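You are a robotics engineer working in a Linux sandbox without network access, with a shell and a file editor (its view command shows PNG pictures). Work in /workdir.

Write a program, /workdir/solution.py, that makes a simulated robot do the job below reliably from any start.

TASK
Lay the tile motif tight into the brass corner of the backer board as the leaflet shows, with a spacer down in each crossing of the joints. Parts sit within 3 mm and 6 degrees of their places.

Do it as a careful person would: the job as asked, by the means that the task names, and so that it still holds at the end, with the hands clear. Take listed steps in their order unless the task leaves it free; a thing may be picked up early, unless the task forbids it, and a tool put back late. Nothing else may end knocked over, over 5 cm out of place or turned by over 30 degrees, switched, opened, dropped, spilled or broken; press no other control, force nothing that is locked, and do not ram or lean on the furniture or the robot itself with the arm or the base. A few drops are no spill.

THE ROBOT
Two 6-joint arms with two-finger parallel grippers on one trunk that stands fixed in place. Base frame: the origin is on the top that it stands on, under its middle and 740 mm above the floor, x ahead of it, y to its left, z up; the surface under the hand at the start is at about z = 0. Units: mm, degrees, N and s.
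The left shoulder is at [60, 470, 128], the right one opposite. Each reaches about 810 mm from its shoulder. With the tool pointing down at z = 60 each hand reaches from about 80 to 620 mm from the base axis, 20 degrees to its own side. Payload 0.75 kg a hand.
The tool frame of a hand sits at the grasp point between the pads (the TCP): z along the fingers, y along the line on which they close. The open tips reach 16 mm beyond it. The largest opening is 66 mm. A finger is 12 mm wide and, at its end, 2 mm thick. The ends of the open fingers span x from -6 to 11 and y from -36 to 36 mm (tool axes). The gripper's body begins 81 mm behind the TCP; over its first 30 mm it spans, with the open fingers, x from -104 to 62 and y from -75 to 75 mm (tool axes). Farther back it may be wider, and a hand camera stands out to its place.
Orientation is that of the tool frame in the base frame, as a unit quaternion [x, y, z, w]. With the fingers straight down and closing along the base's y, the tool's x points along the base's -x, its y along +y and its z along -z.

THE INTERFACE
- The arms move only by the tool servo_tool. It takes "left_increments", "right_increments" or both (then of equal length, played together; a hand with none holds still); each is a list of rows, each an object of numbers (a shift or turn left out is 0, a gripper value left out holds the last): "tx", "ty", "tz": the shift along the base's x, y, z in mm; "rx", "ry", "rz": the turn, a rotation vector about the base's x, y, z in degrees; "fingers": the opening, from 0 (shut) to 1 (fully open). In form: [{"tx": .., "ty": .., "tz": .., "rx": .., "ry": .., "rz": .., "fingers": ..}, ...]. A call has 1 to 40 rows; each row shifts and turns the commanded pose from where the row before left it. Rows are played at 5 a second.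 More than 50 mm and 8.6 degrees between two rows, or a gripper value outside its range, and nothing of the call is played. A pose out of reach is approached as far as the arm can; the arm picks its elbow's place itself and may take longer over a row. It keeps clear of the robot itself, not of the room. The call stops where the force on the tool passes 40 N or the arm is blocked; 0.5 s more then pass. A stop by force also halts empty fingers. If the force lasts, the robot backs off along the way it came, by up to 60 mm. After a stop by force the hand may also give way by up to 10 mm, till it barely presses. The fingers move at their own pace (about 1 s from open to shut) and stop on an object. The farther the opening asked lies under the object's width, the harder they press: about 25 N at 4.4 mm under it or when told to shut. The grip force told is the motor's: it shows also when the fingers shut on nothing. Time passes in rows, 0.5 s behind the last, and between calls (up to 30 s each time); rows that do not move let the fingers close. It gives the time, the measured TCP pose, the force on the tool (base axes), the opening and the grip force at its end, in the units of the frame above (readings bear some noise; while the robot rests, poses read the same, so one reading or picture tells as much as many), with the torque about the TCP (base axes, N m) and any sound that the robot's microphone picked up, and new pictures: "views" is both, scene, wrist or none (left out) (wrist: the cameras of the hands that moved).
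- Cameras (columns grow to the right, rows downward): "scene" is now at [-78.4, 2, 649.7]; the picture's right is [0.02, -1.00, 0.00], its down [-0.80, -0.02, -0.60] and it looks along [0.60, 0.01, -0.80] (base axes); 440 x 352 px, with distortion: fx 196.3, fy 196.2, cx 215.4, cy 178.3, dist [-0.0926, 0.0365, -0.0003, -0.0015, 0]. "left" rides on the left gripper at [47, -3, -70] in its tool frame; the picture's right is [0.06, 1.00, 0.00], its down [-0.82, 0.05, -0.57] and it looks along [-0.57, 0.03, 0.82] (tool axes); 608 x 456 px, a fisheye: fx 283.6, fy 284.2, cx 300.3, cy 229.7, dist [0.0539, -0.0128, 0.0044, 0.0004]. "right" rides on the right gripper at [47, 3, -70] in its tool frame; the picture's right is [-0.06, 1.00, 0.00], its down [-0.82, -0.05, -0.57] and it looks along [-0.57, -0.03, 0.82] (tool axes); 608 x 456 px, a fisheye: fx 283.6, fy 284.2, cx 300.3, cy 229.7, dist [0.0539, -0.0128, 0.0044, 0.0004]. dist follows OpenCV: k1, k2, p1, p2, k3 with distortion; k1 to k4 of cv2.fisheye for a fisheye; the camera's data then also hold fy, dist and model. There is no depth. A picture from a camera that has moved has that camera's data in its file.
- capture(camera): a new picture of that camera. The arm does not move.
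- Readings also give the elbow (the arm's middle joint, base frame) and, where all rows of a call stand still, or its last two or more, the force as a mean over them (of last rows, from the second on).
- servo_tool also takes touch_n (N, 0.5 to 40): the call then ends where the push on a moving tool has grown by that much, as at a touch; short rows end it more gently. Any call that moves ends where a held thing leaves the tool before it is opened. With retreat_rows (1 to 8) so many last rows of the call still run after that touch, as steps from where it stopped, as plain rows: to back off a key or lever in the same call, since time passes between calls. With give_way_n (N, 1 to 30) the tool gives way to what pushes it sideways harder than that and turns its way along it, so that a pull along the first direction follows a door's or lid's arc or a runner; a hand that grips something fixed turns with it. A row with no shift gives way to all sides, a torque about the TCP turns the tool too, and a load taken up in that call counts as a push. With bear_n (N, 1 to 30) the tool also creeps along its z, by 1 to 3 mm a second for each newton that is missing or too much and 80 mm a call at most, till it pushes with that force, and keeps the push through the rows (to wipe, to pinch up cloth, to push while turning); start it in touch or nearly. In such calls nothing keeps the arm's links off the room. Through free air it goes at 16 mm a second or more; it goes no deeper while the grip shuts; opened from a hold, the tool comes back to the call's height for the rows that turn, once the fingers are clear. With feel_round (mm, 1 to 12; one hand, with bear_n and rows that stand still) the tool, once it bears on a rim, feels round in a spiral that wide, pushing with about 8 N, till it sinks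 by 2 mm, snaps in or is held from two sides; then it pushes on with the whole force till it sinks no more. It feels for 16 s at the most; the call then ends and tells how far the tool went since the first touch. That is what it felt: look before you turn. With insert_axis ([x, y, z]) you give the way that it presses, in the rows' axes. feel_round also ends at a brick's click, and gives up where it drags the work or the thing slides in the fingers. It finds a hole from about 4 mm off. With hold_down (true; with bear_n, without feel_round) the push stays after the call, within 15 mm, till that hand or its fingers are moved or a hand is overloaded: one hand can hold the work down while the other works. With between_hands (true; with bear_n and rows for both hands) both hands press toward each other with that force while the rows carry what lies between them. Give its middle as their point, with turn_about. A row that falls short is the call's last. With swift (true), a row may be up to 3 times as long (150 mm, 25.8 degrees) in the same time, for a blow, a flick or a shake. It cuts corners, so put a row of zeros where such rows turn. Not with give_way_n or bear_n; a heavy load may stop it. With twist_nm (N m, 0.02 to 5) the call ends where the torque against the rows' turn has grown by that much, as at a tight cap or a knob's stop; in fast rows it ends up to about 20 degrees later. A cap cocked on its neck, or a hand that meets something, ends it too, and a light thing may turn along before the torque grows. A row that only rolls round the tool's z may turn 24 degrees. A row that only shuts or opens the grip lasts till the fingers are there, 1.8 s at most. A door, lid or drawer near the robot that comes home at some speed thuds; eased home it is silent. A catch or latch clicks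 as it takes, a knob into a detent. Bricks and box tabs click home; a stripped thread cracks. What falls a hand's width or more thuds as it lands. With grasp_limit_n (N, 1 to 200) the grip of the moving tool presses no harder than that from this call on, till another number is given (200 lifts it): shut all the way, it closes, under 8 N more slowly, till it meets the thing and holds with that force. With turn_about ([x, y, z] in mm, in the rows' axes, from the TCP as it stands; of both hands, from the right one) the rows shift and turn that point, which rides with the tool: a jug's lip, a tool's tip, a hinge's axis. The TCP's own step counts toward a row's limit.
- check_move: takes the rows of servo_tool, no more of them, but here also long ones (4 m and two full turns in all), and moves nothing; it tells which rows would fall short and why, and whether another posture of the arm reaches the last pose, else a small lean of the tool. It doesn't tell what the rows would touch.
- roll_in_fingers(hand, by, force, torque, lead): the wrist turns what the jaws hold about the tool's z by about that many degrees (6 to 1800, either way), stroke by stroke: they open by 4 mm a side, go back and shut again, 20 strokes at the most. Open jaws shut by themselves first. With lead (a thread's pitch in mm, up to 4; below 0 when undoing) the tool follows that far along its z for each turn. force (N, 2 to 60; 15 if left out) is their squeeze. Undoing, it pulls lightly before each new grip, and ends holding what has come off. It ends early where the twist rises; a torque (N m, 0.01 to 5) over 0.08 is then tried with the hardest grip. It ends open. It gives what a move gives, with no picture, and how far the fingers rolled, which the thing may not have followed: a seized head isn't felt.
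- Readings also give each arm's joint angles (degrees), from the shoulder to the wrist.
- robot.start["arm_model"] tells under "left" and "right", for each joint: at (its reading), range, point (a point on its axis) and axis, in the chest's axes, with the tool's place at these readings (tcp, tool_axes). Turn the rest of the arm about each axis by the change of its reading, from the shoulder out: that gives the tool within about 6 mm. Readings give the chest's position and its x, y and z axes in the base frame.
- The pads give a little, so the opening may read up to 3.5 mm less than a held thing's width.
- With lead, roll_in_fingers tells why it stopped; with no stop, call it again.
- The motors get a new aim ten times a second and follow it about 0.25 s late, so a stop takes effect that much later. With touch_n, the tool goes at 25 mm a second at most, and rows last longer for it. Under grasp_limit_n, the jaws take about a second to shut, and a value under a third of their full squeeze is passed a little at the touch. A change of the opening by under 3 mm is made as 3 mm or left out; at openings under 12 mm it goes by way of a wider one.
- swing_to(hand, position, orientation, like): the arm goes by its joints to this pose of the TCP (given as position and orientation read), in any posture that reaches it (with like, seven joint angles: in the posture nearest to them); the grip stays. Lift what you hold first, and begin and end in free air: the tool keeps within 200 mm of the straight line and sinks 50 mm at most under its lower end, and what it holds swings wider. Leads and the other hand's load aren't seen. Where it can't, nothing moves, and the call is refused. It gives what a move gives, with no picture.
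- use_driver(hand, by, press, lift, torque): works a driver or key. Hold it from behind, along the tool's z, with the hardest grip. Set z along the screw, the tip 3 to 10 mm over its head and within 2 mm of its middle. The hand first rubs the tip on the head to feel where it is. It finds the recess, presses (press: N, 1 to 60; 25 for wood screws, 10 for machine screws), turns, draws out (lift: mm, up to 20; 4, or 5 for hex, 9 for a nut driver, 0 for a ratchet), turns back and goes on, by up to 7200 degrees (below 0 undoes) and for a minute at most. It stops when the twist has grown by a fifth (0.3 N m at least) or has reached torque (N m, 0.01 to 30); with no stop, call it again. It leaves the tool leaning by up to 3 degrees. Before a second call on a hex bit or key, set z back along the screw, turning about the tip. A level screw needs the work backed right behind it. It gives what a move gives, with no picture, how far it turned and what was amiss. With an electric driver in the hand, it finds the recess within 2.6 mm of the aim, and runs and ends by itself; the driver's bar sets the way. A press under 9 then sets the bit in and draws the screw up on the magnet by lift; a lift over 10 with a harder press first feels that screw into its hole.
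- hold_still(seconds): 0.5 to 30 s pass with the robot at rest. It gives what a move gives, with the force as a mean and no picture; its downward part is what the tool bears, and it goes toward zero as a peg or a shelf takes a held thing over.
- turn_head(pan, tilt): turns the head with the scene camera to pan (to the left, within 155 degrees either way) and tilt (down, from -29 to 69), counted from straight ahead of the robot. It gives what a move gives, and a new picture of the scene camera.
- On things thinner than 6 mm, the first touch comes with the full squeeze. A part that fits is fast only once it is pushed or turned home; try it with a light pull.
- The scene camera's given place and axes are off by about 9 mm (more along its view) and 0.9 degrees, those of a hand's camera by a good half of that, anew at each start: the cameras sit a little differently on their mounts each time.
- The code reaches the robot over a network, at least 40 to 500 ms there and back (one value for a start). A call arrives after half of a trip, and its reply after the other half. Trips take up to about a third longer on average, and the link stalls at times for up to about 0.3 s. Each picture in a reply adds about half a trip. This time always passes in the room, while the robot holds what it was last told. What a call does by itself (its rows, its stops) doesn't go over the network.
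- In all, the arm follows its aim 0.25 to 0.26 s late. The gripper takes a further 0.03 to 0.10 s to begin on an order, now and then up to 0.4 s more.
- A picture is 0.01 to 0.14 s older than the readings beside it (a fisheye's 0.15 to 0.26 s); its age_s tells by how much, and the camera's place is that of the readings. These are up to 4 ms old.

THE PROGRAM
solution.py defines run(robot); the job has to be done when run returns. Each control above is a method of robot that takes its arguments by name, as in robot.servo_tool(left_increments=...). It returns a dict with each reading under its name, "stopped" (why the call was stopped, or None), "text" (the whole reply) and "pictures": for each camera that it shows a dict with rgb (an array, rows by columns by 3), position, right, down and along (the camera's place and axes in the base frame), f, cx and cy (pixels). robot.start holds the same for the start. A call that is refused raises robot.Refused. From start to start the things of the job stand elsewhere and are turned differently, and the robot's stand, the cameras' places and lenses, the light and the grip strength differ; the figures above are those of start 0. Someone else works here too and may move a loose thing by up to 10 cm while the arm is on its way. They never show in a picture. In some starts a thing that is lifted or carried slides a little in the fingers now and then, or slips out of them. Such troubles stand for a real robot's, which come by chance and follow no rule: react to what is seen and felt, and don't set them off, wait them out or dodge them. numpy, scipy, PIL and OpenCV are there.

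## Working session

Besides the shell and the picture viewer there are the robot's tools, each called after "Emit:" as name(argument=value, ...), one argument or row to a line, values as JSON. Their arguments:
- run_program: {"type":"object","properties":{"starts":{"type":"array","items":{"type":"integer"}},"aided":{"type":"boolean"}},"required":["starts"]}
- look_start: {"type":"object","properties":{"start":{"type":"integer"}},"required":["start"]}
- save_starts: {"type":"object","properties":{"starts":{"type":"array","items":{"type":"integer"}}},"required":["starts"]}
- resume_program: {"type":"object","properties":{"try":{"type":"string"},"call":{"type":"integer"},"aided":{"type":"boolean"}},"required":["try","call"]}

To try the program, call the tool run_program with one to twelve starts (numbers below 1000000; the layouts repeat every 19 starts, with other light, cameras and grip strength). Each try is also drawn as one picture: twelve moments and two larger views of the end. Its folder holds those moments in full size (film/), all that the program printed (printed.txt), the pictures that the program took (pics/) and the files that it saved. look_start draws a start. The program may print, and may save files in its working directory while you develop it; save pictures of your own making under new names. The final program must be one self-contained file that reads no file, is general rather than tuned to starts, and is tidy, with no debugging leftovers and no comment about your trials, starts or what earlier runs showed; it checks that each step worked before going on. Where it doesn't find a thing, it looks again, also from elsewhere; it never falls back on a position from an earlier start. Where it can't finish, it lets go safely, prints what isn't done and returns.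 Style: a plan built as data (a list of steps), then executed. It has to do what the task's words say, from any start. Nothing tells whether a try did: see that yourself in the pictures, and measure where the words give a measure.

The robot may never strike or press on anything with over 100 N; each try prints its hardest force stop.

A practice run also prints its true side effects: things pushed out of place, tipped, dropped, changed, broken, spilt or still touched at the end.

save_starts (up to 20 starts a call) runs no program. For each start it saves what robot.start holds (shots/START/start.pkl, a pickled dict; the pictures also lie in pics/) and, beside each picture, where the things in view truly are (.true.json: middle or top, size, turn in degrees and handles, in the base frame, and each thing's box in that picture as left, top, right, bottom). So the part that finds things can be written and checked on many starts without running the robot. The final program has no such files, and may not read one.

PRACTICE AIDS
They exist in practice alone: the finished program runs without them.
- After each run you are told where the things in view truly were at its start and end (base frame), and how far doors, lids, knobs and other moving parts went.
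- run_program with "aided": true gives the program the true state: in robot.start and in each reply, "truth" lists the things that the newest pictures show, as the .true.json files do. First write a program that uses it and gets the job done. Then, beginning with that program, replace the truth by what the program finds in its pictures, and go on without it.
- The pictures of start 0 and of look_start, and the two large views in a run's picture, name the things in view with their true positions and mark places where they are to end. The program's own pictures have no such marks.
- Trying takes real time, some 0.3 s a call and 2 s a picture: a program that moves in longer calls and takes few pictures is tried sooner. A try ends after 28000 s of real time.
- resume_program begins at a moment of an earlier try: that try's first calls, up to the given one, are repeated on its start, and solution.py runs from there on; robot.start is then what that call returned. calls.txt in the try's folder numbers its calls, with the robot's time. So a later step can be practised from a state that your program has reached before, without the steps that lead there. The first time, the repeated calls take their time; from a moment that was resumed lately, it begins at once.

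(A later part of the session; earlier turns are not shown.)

```bash
cd /workdir; cat src/c_things.py src/d_arm.py
```

```text
# ---------------------------------------------------------------------------------- the things

TIP = np.array([3.6, 0.0, 16.3])
TILE, TILE_HEIGHT, PITCH = 50.0, 10.0, 53.0
BACKER_TOP, RAIL_TOP, RAIL = 26.0, 36.0, 78.5
DISC, KNOB, KNOB_TOP, BLADE, BLADE_DEPTH = 13.0, 6.0, 17.0, 8.0, 7.0


def finger_section(height):
    """The x span of a finger, and its y span outward from the jaw, at a height above its tip."""
    return ((TIP[0] - 5 - 0.358 * height, TIP[0] + 5 + 0.205 * height),
            (0.098 * height - 0.07, 1.43 + 0.42 * height))


def finger_corner(opening, side, height, i, j):
    xs, ys = finger_section(height)
    return (xs[i], side * (opening / 2 + ys[j]), TIP[2] - height)


def finger_points(opening, sides=(-1, 1)):
    """Points on the fingers, in the tool frame."""
    points = []
    for height in (0, 3, 6, 9, 12, 16, 20, 25, 30, 36, 44, 52, 62, 74, 86):
        (x0, x1), ys = finger_section(height)
        points += [(x, side * (opening / 2 + y), TIP[2] - height)
                   for x in np.linspace(x0, x1, 4) for y in ys for side in sides]
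    return np.array(points)


# The slide rail, the motor's housing, the camera and the wrist, in the tool frame.
HAND_POINTS = np.vstack([grid(np.linspace(-35, 30, 3), np.linspace(-75, 75, 7), (-81, -111)),
                         grid((-104, -75, -45), (-35, 0, 35), (-95, -135)),
                         grid((45, 66), (-24, 0, 24), (-67, -100)),
                         grid((-45, 45), (-45, 45), (-150, -200))])


class Fingers(Body):
    """Both fingers of a hand, in the tool frame."""

    def __init__(self, frame, opening):
        super().__init__(frame)
        self.opening = opening

    def lines(self, eye):
        lines = []
        for side in (-1, 1):
            for a, b, within, name in (((0, 0, 0), (55, 0, 0), (1, 0, 0), "far"),
                                       ((0, 0, 0), (0, 1, 0), (0, 0, -1), "end"),
                                       ((0, 1, 1), (32, 1, 1), (0, -side, 0), "near")):
                lines.append((finger_corner(self.opening, side, *a),
                              finger_corner(self.opening, side, *b), within, "dark", f"{name}{side}"))
        return lines

    def mask(self, view):
        heights = (0, 10, 20, 30, 40, 50, 60, 72, 85)
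        for side in (-1, 1):
            for span in zip(heights, heights[1:]):
                points = [finger_corner(self.opening, side, height, i, j)
                          for height in span for i in (0, 1) for j in (0, 1)]
                if span[0] >= 40:
                    points += [(x, y + side * 40, z) for x, y, z in points]
                view.hide(apply(self.pose, points))


class Board(Body):
    """A board, with its frame on the table under its middle."""

    def __init__(self, frame, half_x, half_y, height, colour):
        super().__init__(frame)
        self.corners, self.height, self.colour = rectangle(half_x, half_y), height, colour
        self.boxes = [((-half_x, -half_y, 0), (half_x, half_y, height))]

    def lines(self, eye):
        return outline(eye, self.corners, self.height, self.height, self.colour)

    def within(self, points):
        """How far points lie inside its outline, seen from above."""
        return -box_distance(apply(inv(self.pose), points)[..., :2], *self.corners[::2])


class Rails(Body):
    """The brass corner, at -x, +y of the backer board on which it rides."""

    OUTER = RAIL + 12
    boxes = [((-OUTER, RAIL, BACKER_TOP), (100, OUTER, RAIL_TOP)),
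             ((-OUTER, -100, BACKER_TOP), (-RAIL, OUTER, RAIL_TOP))]

    def lines(self, eye):
        inner, outer = RAIL + 0.15, self.OUTER - 0.15
        corners = [(-outer, -99.7), (-inner, -99.7), (-inner, inner), (99.7, inner), (99.7, outer),
                   (-outer, outer)]
        return outline(eye, corners, RAIL_TOP - 0.2, BACKER_TOP, "yellow", grazing=0.4)

    def mask(self, view, margin):
        for low, high in self.boxes:
            along = np.subtract(high, low) * (np.subtract(high, low) > 50) / 8
            for i in range(8):
                view.hide(apply(self.pose, grid(*zip(low + i * along, high - (7 - i) * along))), margin)


class Tile(Body):
    """A tile, with its frame at the middle of its face. A corner tile is white at -x, +y."""

    GLAZE = 1.5
    boxes = [((-25, -25, -TILE_HEIGHT), (25, 25, 0))]
    vertices = grid((-25, 25), (-25, 25), (-TILE_HEIGHT, 0))
    hull = grid(np.linspace(-25, 25, 5), np.linspace(-25, 25, 5), (-TILE_HEIGHT, 0))

    def __init__(self, frame, kind):
        super().__init__(frame)
        self.kind = kind

    def lines(self, eye):
        colours = ["blue", "blue", "white", "white"] if self.kind == "corner" else self.kind
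        lines = outline(eye, rectangle(25, 25), 0, -self.GLAZE, colours)
        if self.kind == "corner":
            lines.append(((-22, -22, 0), (22, 22, 0), unit([1, -1, 0]), "blue", "split"))
        return lines

    def mask(self, view, margin=2):
        view.hide(apply(self.pose, self.hull), margin)


def ring(radius, z, count=24):
    angles = np.arange(count) * 2 * np.pi / count
    return np.c_[radius * np.cos(angles), radius * np.sin(angles), np.full(count, z)]


class Spacer(Body):
    """A spacer, with its frame under the middle of its disc and its knob along z."""

    kind = "spacer"
    blade = np.vstack([grid((-BLADE, BLADE), (-1.2, 1.2), (0, 1.6 - BLADE_DEPTH)),
                       grid((-BLADE, BLADE), (-0.2, 0.2), [-BLADE_DEPTH])])
    parts = {"disc": np.vstack([ring(DISC, 0, 32), ring(DISC, 2, 32)]),
             "knob": np.vstack([ring(KNOB, 2), ring(KNOB, KNOB_TOP - 1), ring(KNOB - 1, KNOB_TOP)]),
             "blade x": blade, "blade y": blade[:, [1, 0, 2]]}
    vertices = hull = np.vstack(list(parts.values()))

    def samples(self, view):
        frame, found = self.pose, []
        pixels = {name: view.project(apply(frame, part)).astype(np.float32)
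                  for name, part in self.parts.items()}
        order = {name: cv2.convexHull(uv, returnPoints=False).ravel() for name, uv in pixels.items()}
        rims = {name: pixels[name][order[name]] for name in pixels}
        normals = {name: unit(np.roll(rim, -1, 0) - rim)[:, ::-1] * (1, -1)
                   for name, rim in rims.items()}
        for name, rim in rims.items():
            sides = np.linalg.norm(np.roll(rim, -1, 0) - rim, axis=1) + 1e-6
            ends = np.cumsum(sides)
            count = int(np.clip(ends[-1] / (1.5 if "blade" in name else 2.5), 8, 90))
            at = (np.arange(count) + 0.5) * ends[-1] / count
            side = np.searchsorted(ends, at)
            along = (1 - (ends[side] - at) / sides[side])[:, None]
            corners = self.parts[name][order[name]]
            points = corners[side] + along * (np.roll(corners, -1, 0) - corners)[side]
            uv = view.project(apply(frame, points))
            keep = np.ones(count, bool)
            for other in set(rims) - {name}:
                for probe in (uv, uv + 2.5 * normals[name][side]):
                    keep &= ((probe[:, None] - rims[other]) * normals[other]).sum(2).max(1) > 0.5
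            quarter = (np.arctan2(*normals[name][side].T) // (np.pi / 2)).astype(int)
            found.append((points[keep], uv[keep], normals[name][side][keep],
                          np.full(count, "orange")[keep],
                          np.array([f"{name} {k}" for k in quarter])[keep]))
        return [np.concatenate(values) for values in zip(*found)]

    def distance(self, points, knob=True):
        local = apply(inv(self.pose), points)
        flat_points = np.stack([np.hypot(local[..., 0], local[..., 1]), local[..., 2]], -1)
        drums = [(DISC, 0, 2), (BLADE, -BLADE_DEPTH, 0)] + [(KNOB, 2, KNOB_TOP)] * knob
        return np.min([box_distance(flat_points, (-r, a), (r, b)) for r, a, b in drums], axis=0)

    def hides(self, eye, points):
        middle = apply(self.pose, (0, 0, 4))
        rays = unit(points - eye)
        reach = rays @ (middle - eye)
        near = np.linalg.norm(eye + rays * reach[:, None] - middle, axis=1) < DISC + 3
        return near & (reach < np.linalg.norm(points - eye, axis=1) + DISC)

    def mask(self, view, margin=2):
        for part in self.parts.values():
            view.hide(apply(self.pose, part), margin)

    def overlap(self, view, blockers=()):
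        """How well its silhouette covers the orange round it, from 0 to 1."""
        middle = view.project(apply(self.pose, (0, 0, 4)))
        half = int(24 * view.scale_at(self.position))
        corner = middle.round() - half
        pixels = corner + grid(np.arange(2 * half), np.arange(2 * half))[:, ::-1]
        drawn = np.zeros((2 * half, 2 * half), np.uint8)
        for part in self.parts.values():
            points = apply(self.pose, part)
            for other in blockers:
                if other is not self and other.distance(self.position) < 40:
                    points = points[~other.hides(view.eye, points + UP)]
            if len(points) > 2:
                uv = cv2.convexHull((view.project(points) - corner).astype(np.float32))
                cv2.fillConvexPoly(drawn, (uv * 16).astype(np.int32), 255, shift=4)
        rows = pixels.reshape(2 * half, 2 * half, 2)
        shown, orange = view.shows(rows), view.sample(view.colour("orange"), rows)
        both = np.minimum(drawn / 255, orange)[shown].sum()
        return both / (np.maximum(drawn / 255, orange)[shown].sum() + 1)


# A spacer stands on its cross or its knob, or lies on its rim and one blade, two blades or its knob.
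SPACER_RESTS = ([rot_z(a) @ rot_y(tilt) for tilt in (0, 180) for a in range(0, 90, 18)]
                + [rot_z(a) @ rot_y(tilt) @ rot_z(spin) for a in range(0, 360, 15)
                   for tilt, spin in ((44.4, 45), (54.5, 0), (116, 0), (116, 30), (116, 60))])


def resting(vertices, rot, x, y, height):
    """The pose in which a thing that is turned by rot touches a level top."""
    return pose((x, y, height - (vertices @ rot[2]).min()), rot)


# ---------------------------------------------------------------------------------- the arms

JOINTS = [0, 1, 3, 4, 5, 6]
UPPER_ARM_BEND = 11.31
STRAIGHTEST_ELBOW = 36.0


class Trouble(Exception):
    """A step did not work out."""


class Linkage:
    """The geometry of one arm, in closed form."""

    def __init__(self, start, side):
        model = start["arm_model"][side]
        points = np.array(model["point"], float)
        self.sign = 1 if side == "right" else -1
        self.shoulder = points[1] + start["chest position"]
        self.lengths = np.linalg.norm(np.diff([*points[[1, 3, 5]], model["tcp"]], axis=0), axis=1)
        self.limits = np.array(model["range"], float)[JOINTS] + (7, -7)
        self.limits[2, 0] = STRAIGHTEST_ELBOW

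    def chain(self, q):
        """The tool's pose, and each joint's axis and a point on it."""
        s, (upper, fore, hand) = self.sign, self.lengths
        waist = rot_z(s * q[0])
        elbow = self.shoulder + waist @ rot_y(q[1] + UPPER_ARM_BEND)[:, 2] * upper
        forearm = waist @ rot_y(q[1] + q[2])
        wrist = elbow + forearm[:, 2] * fore
        rolled = forearm @ rot_z(s * q[3])
        tool = rolled @ rot_y(q[4]) @ rot_z(s * q[5])
        axes = [s * UP, waist[:, 1], waist[:, 1], s * forearm[:, 2], rolled[:, 1], s * tool[:, 2]]
        return (pose(wrist + tool[:, 2] * hand, tool), np.array(axes),
                np.array([self.shoulder, self.shoulder, elbow, wrist, wrist, wrist]))

    def tool(self, q):
        return self.chain(q)[0]

    def jacobian(self, q):
        tool, axes, points = self.chain(q)
        return np.c_[np.cross(axes, tool[:3, 3] - points) * RAD, axes].T

    def loads(self, q):
        """The weight that each joint bears, about 1 at the most."""
        tool, axes, points = self.chain(q)
        shoulder, _, elbow, wrist = points[:4]
        middles = np.array([shoulder + elbow, elbow + wrist, 1.3 * wrist + 0.7 * tool[:3, 3]]) / 2
        borne = np.array([[0, 0, 0], [1, 0.9, 1], [0, 0.9, 1], [0, 0, 1], [0, 0, 1], [0, 0, 0]])
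        lever = borne @ middles - borne.sum(1)[:, None] * points
        return (np.cross(lever, -UP) * axes).sum(1) / (1, 1000, 500, 70, 70, 1)

    def solve(self, frame):
        """The elbow-up joint angles for a pose, with the arm straight if it is too far."""
        s, (upper, fore, hand) = self.sign, self.lengths
        w = frame[:3, 3] - frame[:3, 2] * hand - self.shoulder
        span = np.clip(np.linalg.norm(w), 50, upper + fore - 0.01)
        bearing = np.arctan2(w[1], w[0]) / RAD
        lift = np.arccos((upper ** 2 + span ** 2 - fore ** 2) / (2 * upper * span))
        q1 = (np.arctan2(np.hypot(w[0], w[1]), w[2]) - lift) / RAD - UPPER_ARM_BEND
        inner = np.arccos((upper ** 2 + fore ** 2 - span ** 2) / (2 * upper * fore)) / RAD
        q2 = 180 - inner + UPPER_ARM_BEND
        m = (rot_z(bearing) @ rot_y(q1 + q2)).T @ frame[:3, :3]
        return np.array([s * bearing, q1, q2, s * np.arctan2(m[1, 2], m[0, 2]) / RAD,
                         np.arccos(np.clip(m[2, 2], -1, 1)) / RAD,
                         s * np.arctan2(m[2, 1], -m[2, 0]) / RAD])

    def allows(self, q):
        return bool(np.all((q > self.limits[:, 0]) & (q < self.limits[:, 1])) and q[4] > 12)


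class Servo:
    """Learns how far the joints come to rest from their aim, by friction and by their load."""

    def __init__(self, linkage):
        self.linkage = linkage
        # Shift and turn from the motors' aim to the command; friction; its growth; sag.
        self.terms = np.r_[0, 0, -8.3, 0.9 * linkage.sign, 0.75, 0,
                           0.12, 0.45, 0.27, 0.12, 0.2, 0.17, 0.9, 0.2, -1.5, -0.5, -0.3, -0.1]
        self.doubt = np.diag(np.r_[1, 1, 1.5, [0.15] * 3, 0.05, 0.15, 0.08, 0.05, 0.06, 0.06,
                                   0.2, 0.1, 0.2, 0.2, 0.3, 0.2] ** 2)

    def rows(self, q, ways):
        load = self.linkage.loads(q)
        return np.c_[np.diag(ways), np.diag(ways * np.abs(load))[:, 1:3], np.diag(load)[:, 1:5]]

    def lag(self, q, ways):
        return self.rows(q, ways) @ self.terms[6:]

    def command(self, aim):
        return shifted(self.linkage.tool(aim), self.terms[:3]) @ pose(rot=rot_of(self.terms[3:6]))

    def aim(self, command):
        return self.linkage.solve(shifted(command, -self.terms[:3]) @ pose(rot=rot_of(-self.terms[3:6])))

    def learn(self, command, q, ways):
        """Takes in where the joints that have just slid, in these ways, came to rest."""
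        slid, aim = ways != 0, self.aim(command)
        back = np.linalg.inv(self.linkage.jacobian(aim))
        rows = np.c_[back[:, :3], back[:, 3:] @ command[:3, :3], self.rows(q, ways)][slid]
        miss = (aim - q - self.lag(q, ways))[slid]
        spread = rows @ self.doubt @ rows.T + np.diag(0.2 ** 2 + miss ** 2 / 4)
        gain = self.doubt @ rows.T @ np.linalg.inv(spread)
        self.terms = self.terms + gain @ miss
        self.doubt = self.doubt - gain @ rows @ self.doubt


class Arm:
    """One arm. Its poses are true ones: the readings, corrected by what its camera has shown."""

    LEVERS = np.array([9.0, 8.0, 6.0, 3.5, 3.5, 0.6])
    FULL_OPENING = 66.0

    def __init__(self, robot, side):
        self.robot, self.side = robot, side
        self.linkage = Linkage(robot.start, side)
        self.servo = Servo(self.linkage)
        self.offsets = np.zeros(12)
        self.rest_error = (np.eye(4), np.zeros(6))
        self.extra_lag = np.zeros((3, 6))
        self.ways = np.zeros(6, int)
        self.held = self.gain = None
        self.held_width = self.push_error = 0.0
        self.parked = False
        self.take(robot.start)
        self.command = self.reading
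        self.camera = inv(self.reading) @ View(self.picture).pose

    def take(self, reply):
        """Takes in a reply's readings."""
        def value(name):
            return np.array(reply[f"{self.side}_{name}"], float)

        self.reading = pose(value("position"), Rotation.from_quat(value("orientation")).as_matrix())
        q, noise = value("joint angles")[JOINTS], np.repeat((0.1, 0.12), 3)
        rows = self.linkage.jacobian(q) / noise[:, None]
        miss = step_between(self.linkage.tool(q), self.reading) / noise
        self.q = q + np.linalg.solve(rows.T @ rows + np.eye(6) / 0.035 ** 2, rows.T @ miss)
        self.opening, self.grip_force = float(value("opening")), float(value("grip_force"))
        self.lift_force = value("wrist_force")[2]
        self.picture = (reply.get("pictures") or {}).get(self.side)
        self.pose = stepped(self.model(), self.error_near(self.model()))

    def bend(self, q):
        """How far the joints truly lie from their readings."""
        sag = np.zeros(6)
        sag[[1, 2, 4]] = self.offsets[9:]
        return self.offsets[:6] + sag * self.linkage.loads(q)

    def model(self, q=None):
        q = self.q if q is None else q
        return shifted(self.linkage.tool(q + self.bend(q)), self.offsets[6:9])

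    def model_rows(self):
        """How the tool's pose changes with each offset."""
        rows = self.linkage.jacobian(self.q + self.bend(self.q))
        return np.c_[rows, np.eye(6)[:, :3], (rows * self.linkage.loads(self.q))[:, [1, 2, 4]]]

    def error_near(self, frame):
        """What the last picture left unexplained, as far as it still holds at a pose."""
        where, error = self.rest_error
        return error * np.exp(-np.sum((step_between(where, frame) / np.repeat((90, 40), 3)) ** 2))

    def saw_itself_at(self, frame):
        self.rest_error = (frame, step_between(self.model(), frame))
        self.pose = frame

    def joints_for(self, frame):
        frame = shifted(stepped(frame, -self.error_near(frame)), -self.offsets[6:9])
        q = self.linkage.solve(frame)
        return q - self.bend(q - self.offsets[:6])

    def strain(self, frame):
        """What a pose costs the arm: little in the middle of its range, infinite outside."""
        q = self.joints_for(frame)
        if not self.linkage.allows(q):
            return np.inf
        room = np.minimum(q - self.linkage.limits[:, 0], self.linkage.limits[:, 1] - q)
        return np.sum(np.clip(1 - room / (10, 10, 25, 20, 15, 15), 0, 1) ** 2) + (q[3] / 120) ** 2

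    def play(self, aims, opening=None, rest=2, look=False):
        """Sends the motors through these aims."""
        commands = [self.command] + [self.servo.command(aim) for aim in aims]
        steps = [step_between(a, b) for a, b in zip(commands, commands[1:])] + [np.zeros(6)] * rest
        rows = [dict(zip(("tx", "ty", "tz", "rx", "ry", "rz"), map(float, step))) for step in steps]
        if opening is not None:
            rows[0]["fingers"] = float(np.clip(opening / self.FULL_OPENING, 0, 1))
        call = {f"{self.side}_increments": rows}
        if np.any(np.linalg.norm(np.reshape(steps, (-1, 2, 3)), axis=2) > (49, 8.4)):
            call["swift"] = True
        if look:
            call["views"] = "wrist"
        try:
            reply = self.robot.servo_tool(**call)
        except self.robot.Refused as refusal:
            raise Trouble(f"a move of the {self.side} arm was refused") from refusal
        self.take(reply)
        self.command, self.parked = commands[-1], False
        if reply["stopped"] or "out of reach" in reply["text"]:
            self.command = self.reading
            self.servo.doubt[:6, :6] += np.diag(np.repeat((6.0, 1.0), 3) ** 2)
            raise Trouble(f"the {self.side} arm stopped short: {reply['stopped'] or 'out of reach'}")

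    def drive(self, path, **options):
        """Takes the joints along a path, with the aims leading by what friction and load need."""
        start, aim, aims, at = self.q, self.servo.aim(self.command), [], self.q
        self.extra_lag *= np.exp(-np.sum((path[-1] - start) ** 2) / 30 ** 2)
        driven = np.zeros(6, bool)
        for q in path:
            moves = np.abs(q - at) * self.LEVERS > 0.15
            self.ways = np.where(moves, np.sign(q - at), self.ways).astype(int)
            driven |= moves
            at = np.where(moves, q, at)
            lead = q + self.servo.lag(q, self.ways) + self.extra_lag[self.ways, range(6)]
            if not driven[1]:
                aim[1] = (q + self.servo.lag(q, 0.4 * self.ways))[1]
            aims.append(np.where(driven, lead, aim))
        while len(aims) > 36:
            self.play(aims[:36], rest=0)
            aims = aims[36:]
        self.play(aims, **options)
        if self.lift_force < 7:
            slid = (self.q - start) * self.ways > 1.0
            self.servo.learn(self.command, self.q, self.ways * slid)
            lag = self.servo.aim(self.command) - self.q - self.servo.lag(self.q, self.ways)
            change = 0.6 * driven * (lag - self.extra_lag[self.ways, range(6)])
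            self.extra_lag[self.ways, range(6)] += change
            self.extra_lag[-self.ways, range(6)] += 0.4 * change

    def path(self, frames, step):
        """The joint angles that take the tool in straight lines through these poses."""
        path, last = [], self.q
        for frame in frames:
            goal = self.joints_for(frame)
            a, b = self.linkage.tool(last)[:3, 3], self.linkage.tool(goal)[:3, 3]
            count = int(max(np.linalg.norm(b - a) / step, np.abs(goal - last).max() * 2.5 / step)) + 1
            for share in np.arange(1, count + 1) / count:
                q = last + share * (goal - last)
                for _ in range(2):
                    rows, miss = self.linkage.jacobian(q)[:3, :3], a + share * (b - a) - self.linkage.tool(q)[:3, 3]
                    q[:3] += np.linalg.solve(rows.T @ rows + 0.2 * np.eye(3), rows.T @ miss)
                path.append(q)
            path[-1] = last = goal
        return path

    def move(self, *frames, step=12.0, **options):
        self.drive(self.path(frames, step), **options)

    def nudge(self, frame, point=TIP, slack=1.5, step=5.0, **options):
        """A short move that brings one point of the tool exactly to its place at a pose.

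        It spares the shoulder, whose friction is high, where that turns the tool by under slack.
        """
        lever = self.pose[:3, :3] @ point
        rows = self.linkage.jacobian(self.q + self.bend(self.q))
        rows[:3] += np.cross(rows[3:].T * RAD, lever).T
        miss = np.r_[apply(frame, point) - apply(self.pose, point), step_between(self.pose, frame)[3:]]
        weights = np.array([10, 10, 10, 1, 1, 3.0])
        change = np.linalg.solve(rows, miss)
        others = [0, 2, 3, 4, 5]
        spared = np.zeros(6)
        spared[others] = np.linalg.lstsq(rows[:, others] * weights[:, None], miss * weights, None)[0]
        if np.linalg.norm((rows @ spared - miss)[3:]) < slack:
            change = spared
        count = int(max(np.linalg.norm(miss[:3]) / step, np.abs(change).max() / 5)) + 1
        self.drive([self.q + change * k / count for k in range(1, count + 1)], **options)

    def miss(self, frame, point=TIP):
        return apply(frame, point) - apply(self.pose, point)

    def settle(self, frame, level, upright, point=TIP, tries=4):
        """Nudges till a point of the tool is within these tolerances. Tells whether it is."""
        for left in range(tries, -1, -1):
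            miss = self.miss(frame, point)
            if np.hypot(miss[0], miss[1]) < level and abs(miss[2]) < upright:
                return True
            if left:
                self.nudge(frame, point)
        return False

    def set_fingers(self, opening, look=False):
        self.play([], opening=opening, rest=2, look=look)

    def grips(self, width):
        return self.grip_force > 5 and -5 < self.opening - width < 2.5

    def points(self, opening=None):
        """Points on the fingers and on what they hold, in the tool frame."""
        points = finger_points(self.opening if opening is None else opening)
        return np.vstack([points, apply(self.held.local, self.held.hull)]) if self.held else points
```

```bash
cd /workdir; cat src/e_scene.py; cat src/g_plan.py
```

```text
# ---------------------------------------------------------------------------------- the scene

class Clutter:
    """The tall things that stand behind the boards, as a map of heights."""

    CELL, ORIGIN, SHAPE = 5.0, np.array([300.0, -600.0]), (90, 240)

    def __init__(self, view, boards):
        cells = grid(*map(np.arange, self.SHAPE)) * self.CELL + self.ORIGIN
        points = np.c_[cells, np.zeros(len(cells))].reshape(*self.SHAPE, 3)
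        pixels = view.project(points)
        bare = view.sample(view.colour("green") + view.colour("wood"), pixels) > 0.4
        for board in boards:
            bare |= board.within(points) > 0
        tall = cv2.morphologyEx((~bare).astype(np.uint8), cv2.MORPH_CLOSE, np.ones((3, 3)))
        tall = cv2.morphologyEx(tall, cv2.MORPH_OPEN, np.ones((13, 13)))
        labels = cv2.connectedComponents(tall)[1]
        tall = np.isin(labels, labels[np.abs(points[..., 1]) < 250]) & (tall > 0)
        inside, outside = (cv2.distanceTransform(m.astype(np.uint8), cv2.DIST_L2, 3) for m in (tall, ~tall))
        self.depths = (inside - outside) * self.CELL

    def depth(self, points):
        """How far points lie within the footprint."""
        cells = ((np.asarray(points)[..., :2] - self.ORIGIN) / self.CELL).round().astype(int)
        kept = np.clip(cells, 0, np.array(self.SHAPE) - 1)
        return self.depths[kept[..., 0], kept[..., 1]] + np.minimum(cells[..., 0], 0) * self.CELL

    def distance(self, points):
        depth = self.depth(points) + 15
        return np.maximum(-depth, points[..., 2] - 105 - 0.8 * np.maximum(depth, 0))


class Scene:
    """What is where, and the arms' calibration. Each picture of a hand camera refines both."""

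    # How much each arm's offsets and each board's place may change from picture to picture.
    DRIFT = np.r_[np.tile(np.repeat((0.01, 0.03, 0.005), (6, 3, 3)), 2), 0.8, 0.8, 0.25,
                  [0.15, 0.15, 0.05] * 2]

    def __init__(self, robot):
        self.robot = robot
        self.arms = [Arm(robot, side) for side in ("left", "right")]
        self.backer = Board(np.eye(4), 110, 110, BACKER_TOP, "grey")
        self.rails = Rails(np.eye(4), self.backer)
        self.boards = [self.backer, Board(np.eye(4), 115, 140, 12, "wood"),
                       Board(np.eye(4), 115, 140, 24, "wood")]
        self.fixtures = [*self.boards, self.rails]
        self.clutter = None
        self.things = []
        self.backer_error = np.inf
        arm_doubt = [1.0, 0.4, 0.4, 2.5, 1.8, 3.5, 4.0, 2.0, 1.0, 0.4, 0.4, 0.4]
        self.doubt = np.diag(np.r_[arm_doubt, arm_doubt, np.zeros(9)] ** 2)
        for arm in self.arms:
            self.find_fingers(arm)

    @staticmethod
    def find_fingers(arm):
        """Finds how the camera sits on the hand from where it shows the fingers."""
        view, fingers = View(arm.picture), Fingers(np.eye(4), arm.opening)
        view.pose = arm.camera
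        points, _, normal, colours, _ = (v[::3] for v in edge_samples(view, fingers))
        for step, count in ((2.0, 7), (0.7, 2)):
            shifts = grid(*[np.arange(-count, count + 1) * step] * 3)
            at = view.project(points - shifts[:, None])
            score = contrast(view, at, normal, colours, 1 + 2 * step)[0].sum(1)
            view.pose = shifted(view.pose, shifts[score.argmax()])
        fit(view, [fingers], (5, 3, 2), prior=np.diag(np.repeat((4.0, 0.3), 3) ** 2))
        arm.camera, arm.gain = view.pose, view.gain

    def find_boards(self, picture):
        """Finds the boards and the clutter in a picture of the scene camera."""
        view = View(picture)
        for board, side in zip(self.boards, (0, 1, -1)):
            x, y = (320, 0) if side == 0 else self.backer.position[:2] + (0, 260 * side)
            turns = range(0, 90 if side == 0 else 180, 6)
            board.pose = search(view, [board], [flat(x, y, 0, a) for a in turns], 204, 12)[0]
            board.sigma = np.array([10, 10, 0, 0, 0, 5.0])
            fit(view, [board], (5, 3, 2))
            if board.share < 0.3:
                raise Trouble("a board is not to be seen")
            self.forget(board, 4.0, 1.2)
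        turns = [self.backer.pose @ flat(0, 0, 0, a) for a in range(0, 360, 90)]
        tops = np.vstack([grid(np.linspace(-80, 90, 20), (82, 87), [RAIL_TOP - 3]),
                          grid((-82, -87), np.linspace(-90, 80, 20), [RAIL_TOP - 3])])
        rgb = [view.sample(view.rgb, view.project(apply(frame, tops))) for frame in turns]
        self.backer.pose = turns[np.argmax([np.mean(np.log((c[:, 0] + 8) / (c[:, 2] + 8))) for c in rgb])]
        self.clutter = Clutter(view, self.boards)
        self.doubt[24:, 24:] += np.tile(np.diag((12.0, 12.0, 1.0)) ** 2, (3, 3))
        return view

    def forget(self, board, shift, turn):
        """Sets how unsure a board's place is."""
        first = 24 + 3 * self.boards.index(board)
        own = slice(first, first + 3)
        self.doubt[own], self.doubt[:, own] = 0, 0
        self.doubt[own, own] = np.diag((shift, shift, turn)) ** 2

    def laid(self):
        """The tiles that lie in their places on the backer board."""
        return [t for t in self.things if t.parent is self.backer and t.kind != "spacer"]

    def look(self, arm):
        """Takes in the arm's newest picture, or a fresh one. Gives its view."""
        if arm.picture is None:
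            arm.play([], rest=1, look=True)
        view = View(arm.picture, arm.gain)
        arm.gain, arm.picture = view.gain, None
        arm.saw_itself_at(arm.model())
        view.pose = arm.pose @ arm.camera
        Fingers(arm.pose, arm.opening).mask(view)
        if arm.held:
            self.see_held(view, arm.held)
        self.register(view, arm)
        return view

    def register(self, view, arm):
        """Fits the camera to the boards, also where one has been moved, and learns from the fit."""
        self.doubt = self.doubt + np.diag(self.DRIFT ** 2)
        bodies = [*self.fixtures, *self.laid()]
        first = view.pose, self.doubt, [body.local for body in bodies]

        def attempt(moved=None, frame=None):
            view.pose, self.doubt = first[0], first[1].copy()
            for body, local in zip(bodies, first[2]):
                body.local = local
            if moved:
                moved.pose = frame(moved)
                self.forget(moved, 8.0, 3.0)
            return self.fit_camera(view, arm, bodies), sum(body.seen for body in bodies)

        def elsewhere(board):
            frames = [shifted(board.pose @ flat(0, 0, 0, turn), (x, y, 0))
                      for x, y, turn in grid((-72, 0, 72), (-72, 0, 72), range(-28, 29, 4))]
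            return search(view, self.parts(board), frames, 36, 6)[0]

        (rows, steps, prior, covariance), seen = attempt()
        lost = [board for board in self.boards if self.missing(board)]
        if lost:
            counts = [attempt(board, elsewhere)[1] * (board.share > 0.6) for board in lost]
            moved = lost[np.argmax(counts)] if max(counts) > seen + 20 else None
            rows, steps, prior, covariance = attempt(moved, elsewhere)[0]
        gain = self.doubt @ rows.T @ np.linalg.inv(prior)
        self.doubt -= gain @ (prior - covariance) @ gain.T
        for each, change in zip(self.arms, (gain @ steps)[:24].reshape(2, 12)):
            each.offsets += change
        arm.saw_itself_at(view.pose @ inv(arm.camera))

    def parts(self, board):
        return [board, self.rails] if board is self.backer else [board]

    def missing(self, board):
        """Whether the last fit found too few of a board's edges."""
        seen, expected = np.sum([(part.seen, part.expected) for part in self.parts(board)], axis=0)
        return seen < 0.7 * expected - 12 and (board is self.backer or expected > 70)

    def fit_camera(self, view, arm, bodies):
        own = 12 * self.arms.index(arm)
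        rows = np.zeros((24, 33))
        rows[:6, own:own + 12] = arm.model_rows()
        rows[[6, 7, 11, 12, 13, 17, 18, 19, 23], range(24, 33)] = 1
        prior = rows @ self.doubt @ rows.T + np.diag(np.r_[np.repeat((0.6, 0.22), 3), [1e-3] * 18] ** 2)
        pivot = arm.pose[:3, 3]
        blockers = [t for t in self.things if t.parent is not arm and t not in bodies]
        between = prior[:6, :6] + prior[6:12, 6:12] - prior[:6, 6:12] - prior[6:12, :6]
        doubt = np.max(np.diag(between) / np.repeat((3.0, 0.7), 3) ** 2)
        guess = align(view, self.fixtures, between, pivot) if np.diag(prior)[3:6].max() > 0.5 else ()
        windows = (14, 9, 5, 3, 2) if doubt > 1 else (6, 3, 2)
        steps, covariance = fit(view, bodies, windows, blockers, prior, pivot, guess)
        return rows, steps[:24], prior, covariance[:24, :24]

    def support(self, point):
        """The height of the laid tiles, the board or the table under a point."""
        if any(tile.distance((*point[:2], RAIL_TOP - 1)) < 3 for tile in self.laid()):
            return RAIL_TOP
        return max([board.height for board in self.boards if board.within(point) > 0], default=0.0)

    def loose(self, kind=None):
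        return [t for t in self.things if t.parent is None and kind in (None, t.kind)]

    def standing(self, *but):
        """All that is not in a hand, but for these."""
        return [body for body in self.fixtures + self.things
                if body not in but and not isinstance(body.parent, Arm)]

    def room(self, points, *but):
        """How far points stay from the table and from all that stands on it, but for these."""
        middle = points.mean(0)
        reach = np.linalg.norm(points - middle, axis=1).max() + 90
        near = [b for b in self.standing(*but)
                if b in self.fixtures or np.linalg.norm(b.position - middle) < reach]
        return min(points[:, 2].min(), self.clutter.distance(points).min(),
                   *(body.distance(points).min() for body in near))

    def in_view(self, view, thing):
        """The part of a thing's edges that a view could show."""
        shown = len(edge_samples(view, thing, self.standing())[0])
        return shown / max(len(thing.samples(view)[0]), 1)

    def refit(self, view, thing, sigma, reach):
        """Fits a thing whose edges may lie up to reach away."""
        kept, thing.sigma = thing.sigma, np.array(sigma, float)
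        widest = int(np.clip(reach * view.scale_at(thing.position), 3, 14))
        windows = sorted({widest, min(widest, 6), 3, 2}, reverse=True)
        fit(view, [thing], windows, () if isinstance(thing.parent, Arm) else self.standing())
        thing.sigma = kept

    def see_held(self, view, thing):
        """Finds how a thing sits between the fingers, and masks it."""
        first, found = thing.local, []
        if thing.kind == "spacer":
            for spin in range(0, 90, 10):
                thing.local = first @ flat(0, 0, 0, spin - 40)
                self.refit(view, thing, (2, 1, 2, 4, 8, 4), 3)
                found.append((thing.overlap(view) + 0.1 * thing.share, thing.local))
        else:
            for slide in ((0, 0, 0), (5, 0, 0), (-5, 0, 0)):
                thing.local = shifted(first, slide)
                self.refit(view, thing, (4, 1, 2, 2, 6, 1.5), 5)
                found.append((thing.share, thing.local))
                if thing.share > 0.85:
                    break
        thing.match, thing.local = max(found, key=lambda pair: pair[0])
        if thing.match < 0.55:
            thing.local = first
        thing.mask(view, 4)

    def tile_rests(self, kind, point):
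        """The ways in which a tile can lie at a place: flat, or leaning off a board."""
        leans, tops = [], {self.support(point + (x, y, 0)) for x in (-15, 15) for y in (-15, 15)}
        for board in self.boards:
            if abs(board.within(point)) < 35:
                local = apply(inv(board.pose), point)[:2]
                axis = np.argmax(np.abs(local) - board.corners[2])
                outward = yaw_of(board.pose) + 90 * axis + 180 * (local[axis] < 0)
                leans += [rot_z(outward) @ rot_y(tilt) for tilt in (15, 27)]
        turns = [rot_z(a) for a in range(0, 360 if kind == "corner" else 90, 10)]
        return [resting(Tile.vertices, lean @ turn, *point[:2], top) for turn in turns
                for lean, top in [(np.eye(3), top) for top in tops] + [(lean, 0) for lean in leans]]

    def spacer_rests(self, point):
        """The ways in which a spacer can lie at a place, or hang in a hole or a crossing."""
        tops = {self.support(point + (x, y, 0)) for x in (-12, 12) for y in (-12, 12)}
        return ([resting(Spacer.vertices, rot, *point[:2], top) for top in tops for rot in SPACER_RESTS]
                + [pose((*point[:2], top)) for top in tops if top > 20])

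    def tile_at(self, view, kinds, point):
        """The tile that best explains a patch of colour, if any does."""
        found = []
        for kind in kinds:
            frames = self.tile_rests(kind, point)
            for frame in search(view, [Tile(frames[0], kind)], frames, 21, 3, self.standing())[:4]:
                found.append(Tile(frame, kind))
                self.refit(view, found[-1], (3, 3, 1.5, 6, 6, 5), 4)
        tile = max(found, key=lambda t: 2 * t.seen - t.expected)
        return tile if self.level_tile(view, tile) else None

    def level_tile(self, view, tile):
        """Takes a fitted tile to lie flat if it nearly does. Tells whether the view bears it out."""
        fitted, seen, top = tile.pose, tile.seen, self.support(tile.position) + TILE_HEIGHT
        if tilt_of(fitted) < 9 and abs(fitted[2, 3] - top) < 5:
            tile.pose = flat(*view.on_plane(view.project(tile.position), top)[0], yaw_of(fitted))
            self.refit(view, tile, (2, 2, 0.5, 0.3, 0.3, 3), 2)
            if tile.seen < 0.9 * seen:
                tile.pose = fitted
                self.refit(view, tile, (2, 2, 1, 2, 2, 2), 1)
        return tile.share > 0.65 and sum(count > 2 for count in tile.sides.values()) > 2

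    def spacer_at(self, view, point):
        """The spacer that best explains a patch of orange, if any does."""
        found, frames = [], self.spacer_rests(point)
        for frame in search(view, [Spacer(frames[0])], frames, 10.5, 1.5, self.standing())[:14]:
            found.append(Spacer(frame))
            self.refit(view, found[-1], (2, 2, 0.5, 2, 2, 8), 2)
            found[-1].match = found[-1].overlap(view, self.standing())
        spacer = max(found, key=lambda s: s.match + 0.1 * s.share)
        return spacer if spacer.match > 0.62 else None

    def locate(self, view, thing):
        """Finds a loose thing again near where it was, or else forgets it. Tells which."""
        first = thing.pose
        self.things.remove(thing)
        if thing.kind == "spacer":
            found = self.spacer_at(view, thing.position)
        else:
            self.refit(view, thing, (3, 3, 1.5, 4, 4, 4), 4)
            found = thing if self.level_tile(view, thing) and thing.share > 0.8 else self.tile_at(
                view, (thing.kind,), first[:3, 3])
        if found:
            thing.pose = found.pose
            self.things.append(thing)
        return bool(found)

    def update(self, view):
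        """Checks the loose things that a view shows well, and adds those that are not known."""
        for thing in self.loose():
            if self.is_near(view, thing.position, 0.95) and self.in_view(view, thing) > 0.85:
                self.locate(view, thing)
        shown = view.hidden.copy()
        for thing in [*self.things, self.rails]:
            thing.mask(view, 3)
        unexplained, view.hidden = view.hidden < 0.5, shown
        for colour, kinds in (("blue", ("blue", "corner")), ("teal", ("teal",)),
                              ("yellow", ("yellow",)), ("orange", ())):
            patches = ((view.colour(colour, 3) > 0.55) & unexplained).astype(np.uint8)
            _, _, stats, middles = cv2.connectedComponentsWithStats(patches)
            for area, pixel in sorted(zip(stats[1:, 4], map(tuple, middles[1:])), reverse=True):
                point = view.on_plane(pixel, self.support(view.on_plane(pixel, 20)[0]) + 10)[0]
                if (150 < area / view.scale_at(point) ** 2 < (3500 if kinds else 1000)
                        and self.is_near(view, point, 0.7) and self.is_free(point)):
                    thing = self.tile_at(view, kinds, point) if kinds else self.spacer_at(view, point)
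                    if thing and self.in_view(view, thing) > 0.6 and self.is_free(thing.position):
                        self.things.append(thing)

    @staticmethod
    def is_near(view, point, scale):
        return view.scale_at(point) > scale and unit(view.eye - point)[2] > 0.45

    def is_free(self, point):
        return self.clutter.depth(point) < 0 and all(t.distance(point) > 4 for t in self.things)
# ---------------------------------------------------------------------------------- the plan

TRIES = 4
PLAN = [
    ("find the boards", Worker.find_boards, ()),
    ("find the parts", Worker.survey, ()),
    *[(f"lay the {kind} tile in row {row + 1}, column {column + 1}", Worker.lay_tile, ((row, column),))
      for (row, column), (kind, _) in MOTIF.items()],
    *[(f"set spacer {i + 1}", Worker.set_spacer, (crossing,)) for i, crossing in enumerate(CROSSINGS)],
    ("close up the joints", Worker.close_up, ()),
    ("clear the hands", Worker.clear_hands, ()),
]


def carry_out(worker, name, skill, arguments):
    """Does one step, starting over where it goes wrong. Tells whether it got done."""
    for attempt in range(TRIES):
        try:
            if attempt:
                worker.recover()
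            skill(worker, *arguments)
            return True
        except Trouble as trouble:
            print(f"{name}: {trouble}")
    return False


def run(robot):
    worker = Worker(robot)
    for done, step in enumerate(PLAN):
        if not carry_out(worker, *step):
            print("Not done:", "; ".join(name for name, _, _ in PLAN[done:]))
            return
    print("The motif is laid and its spacers are set.")
```

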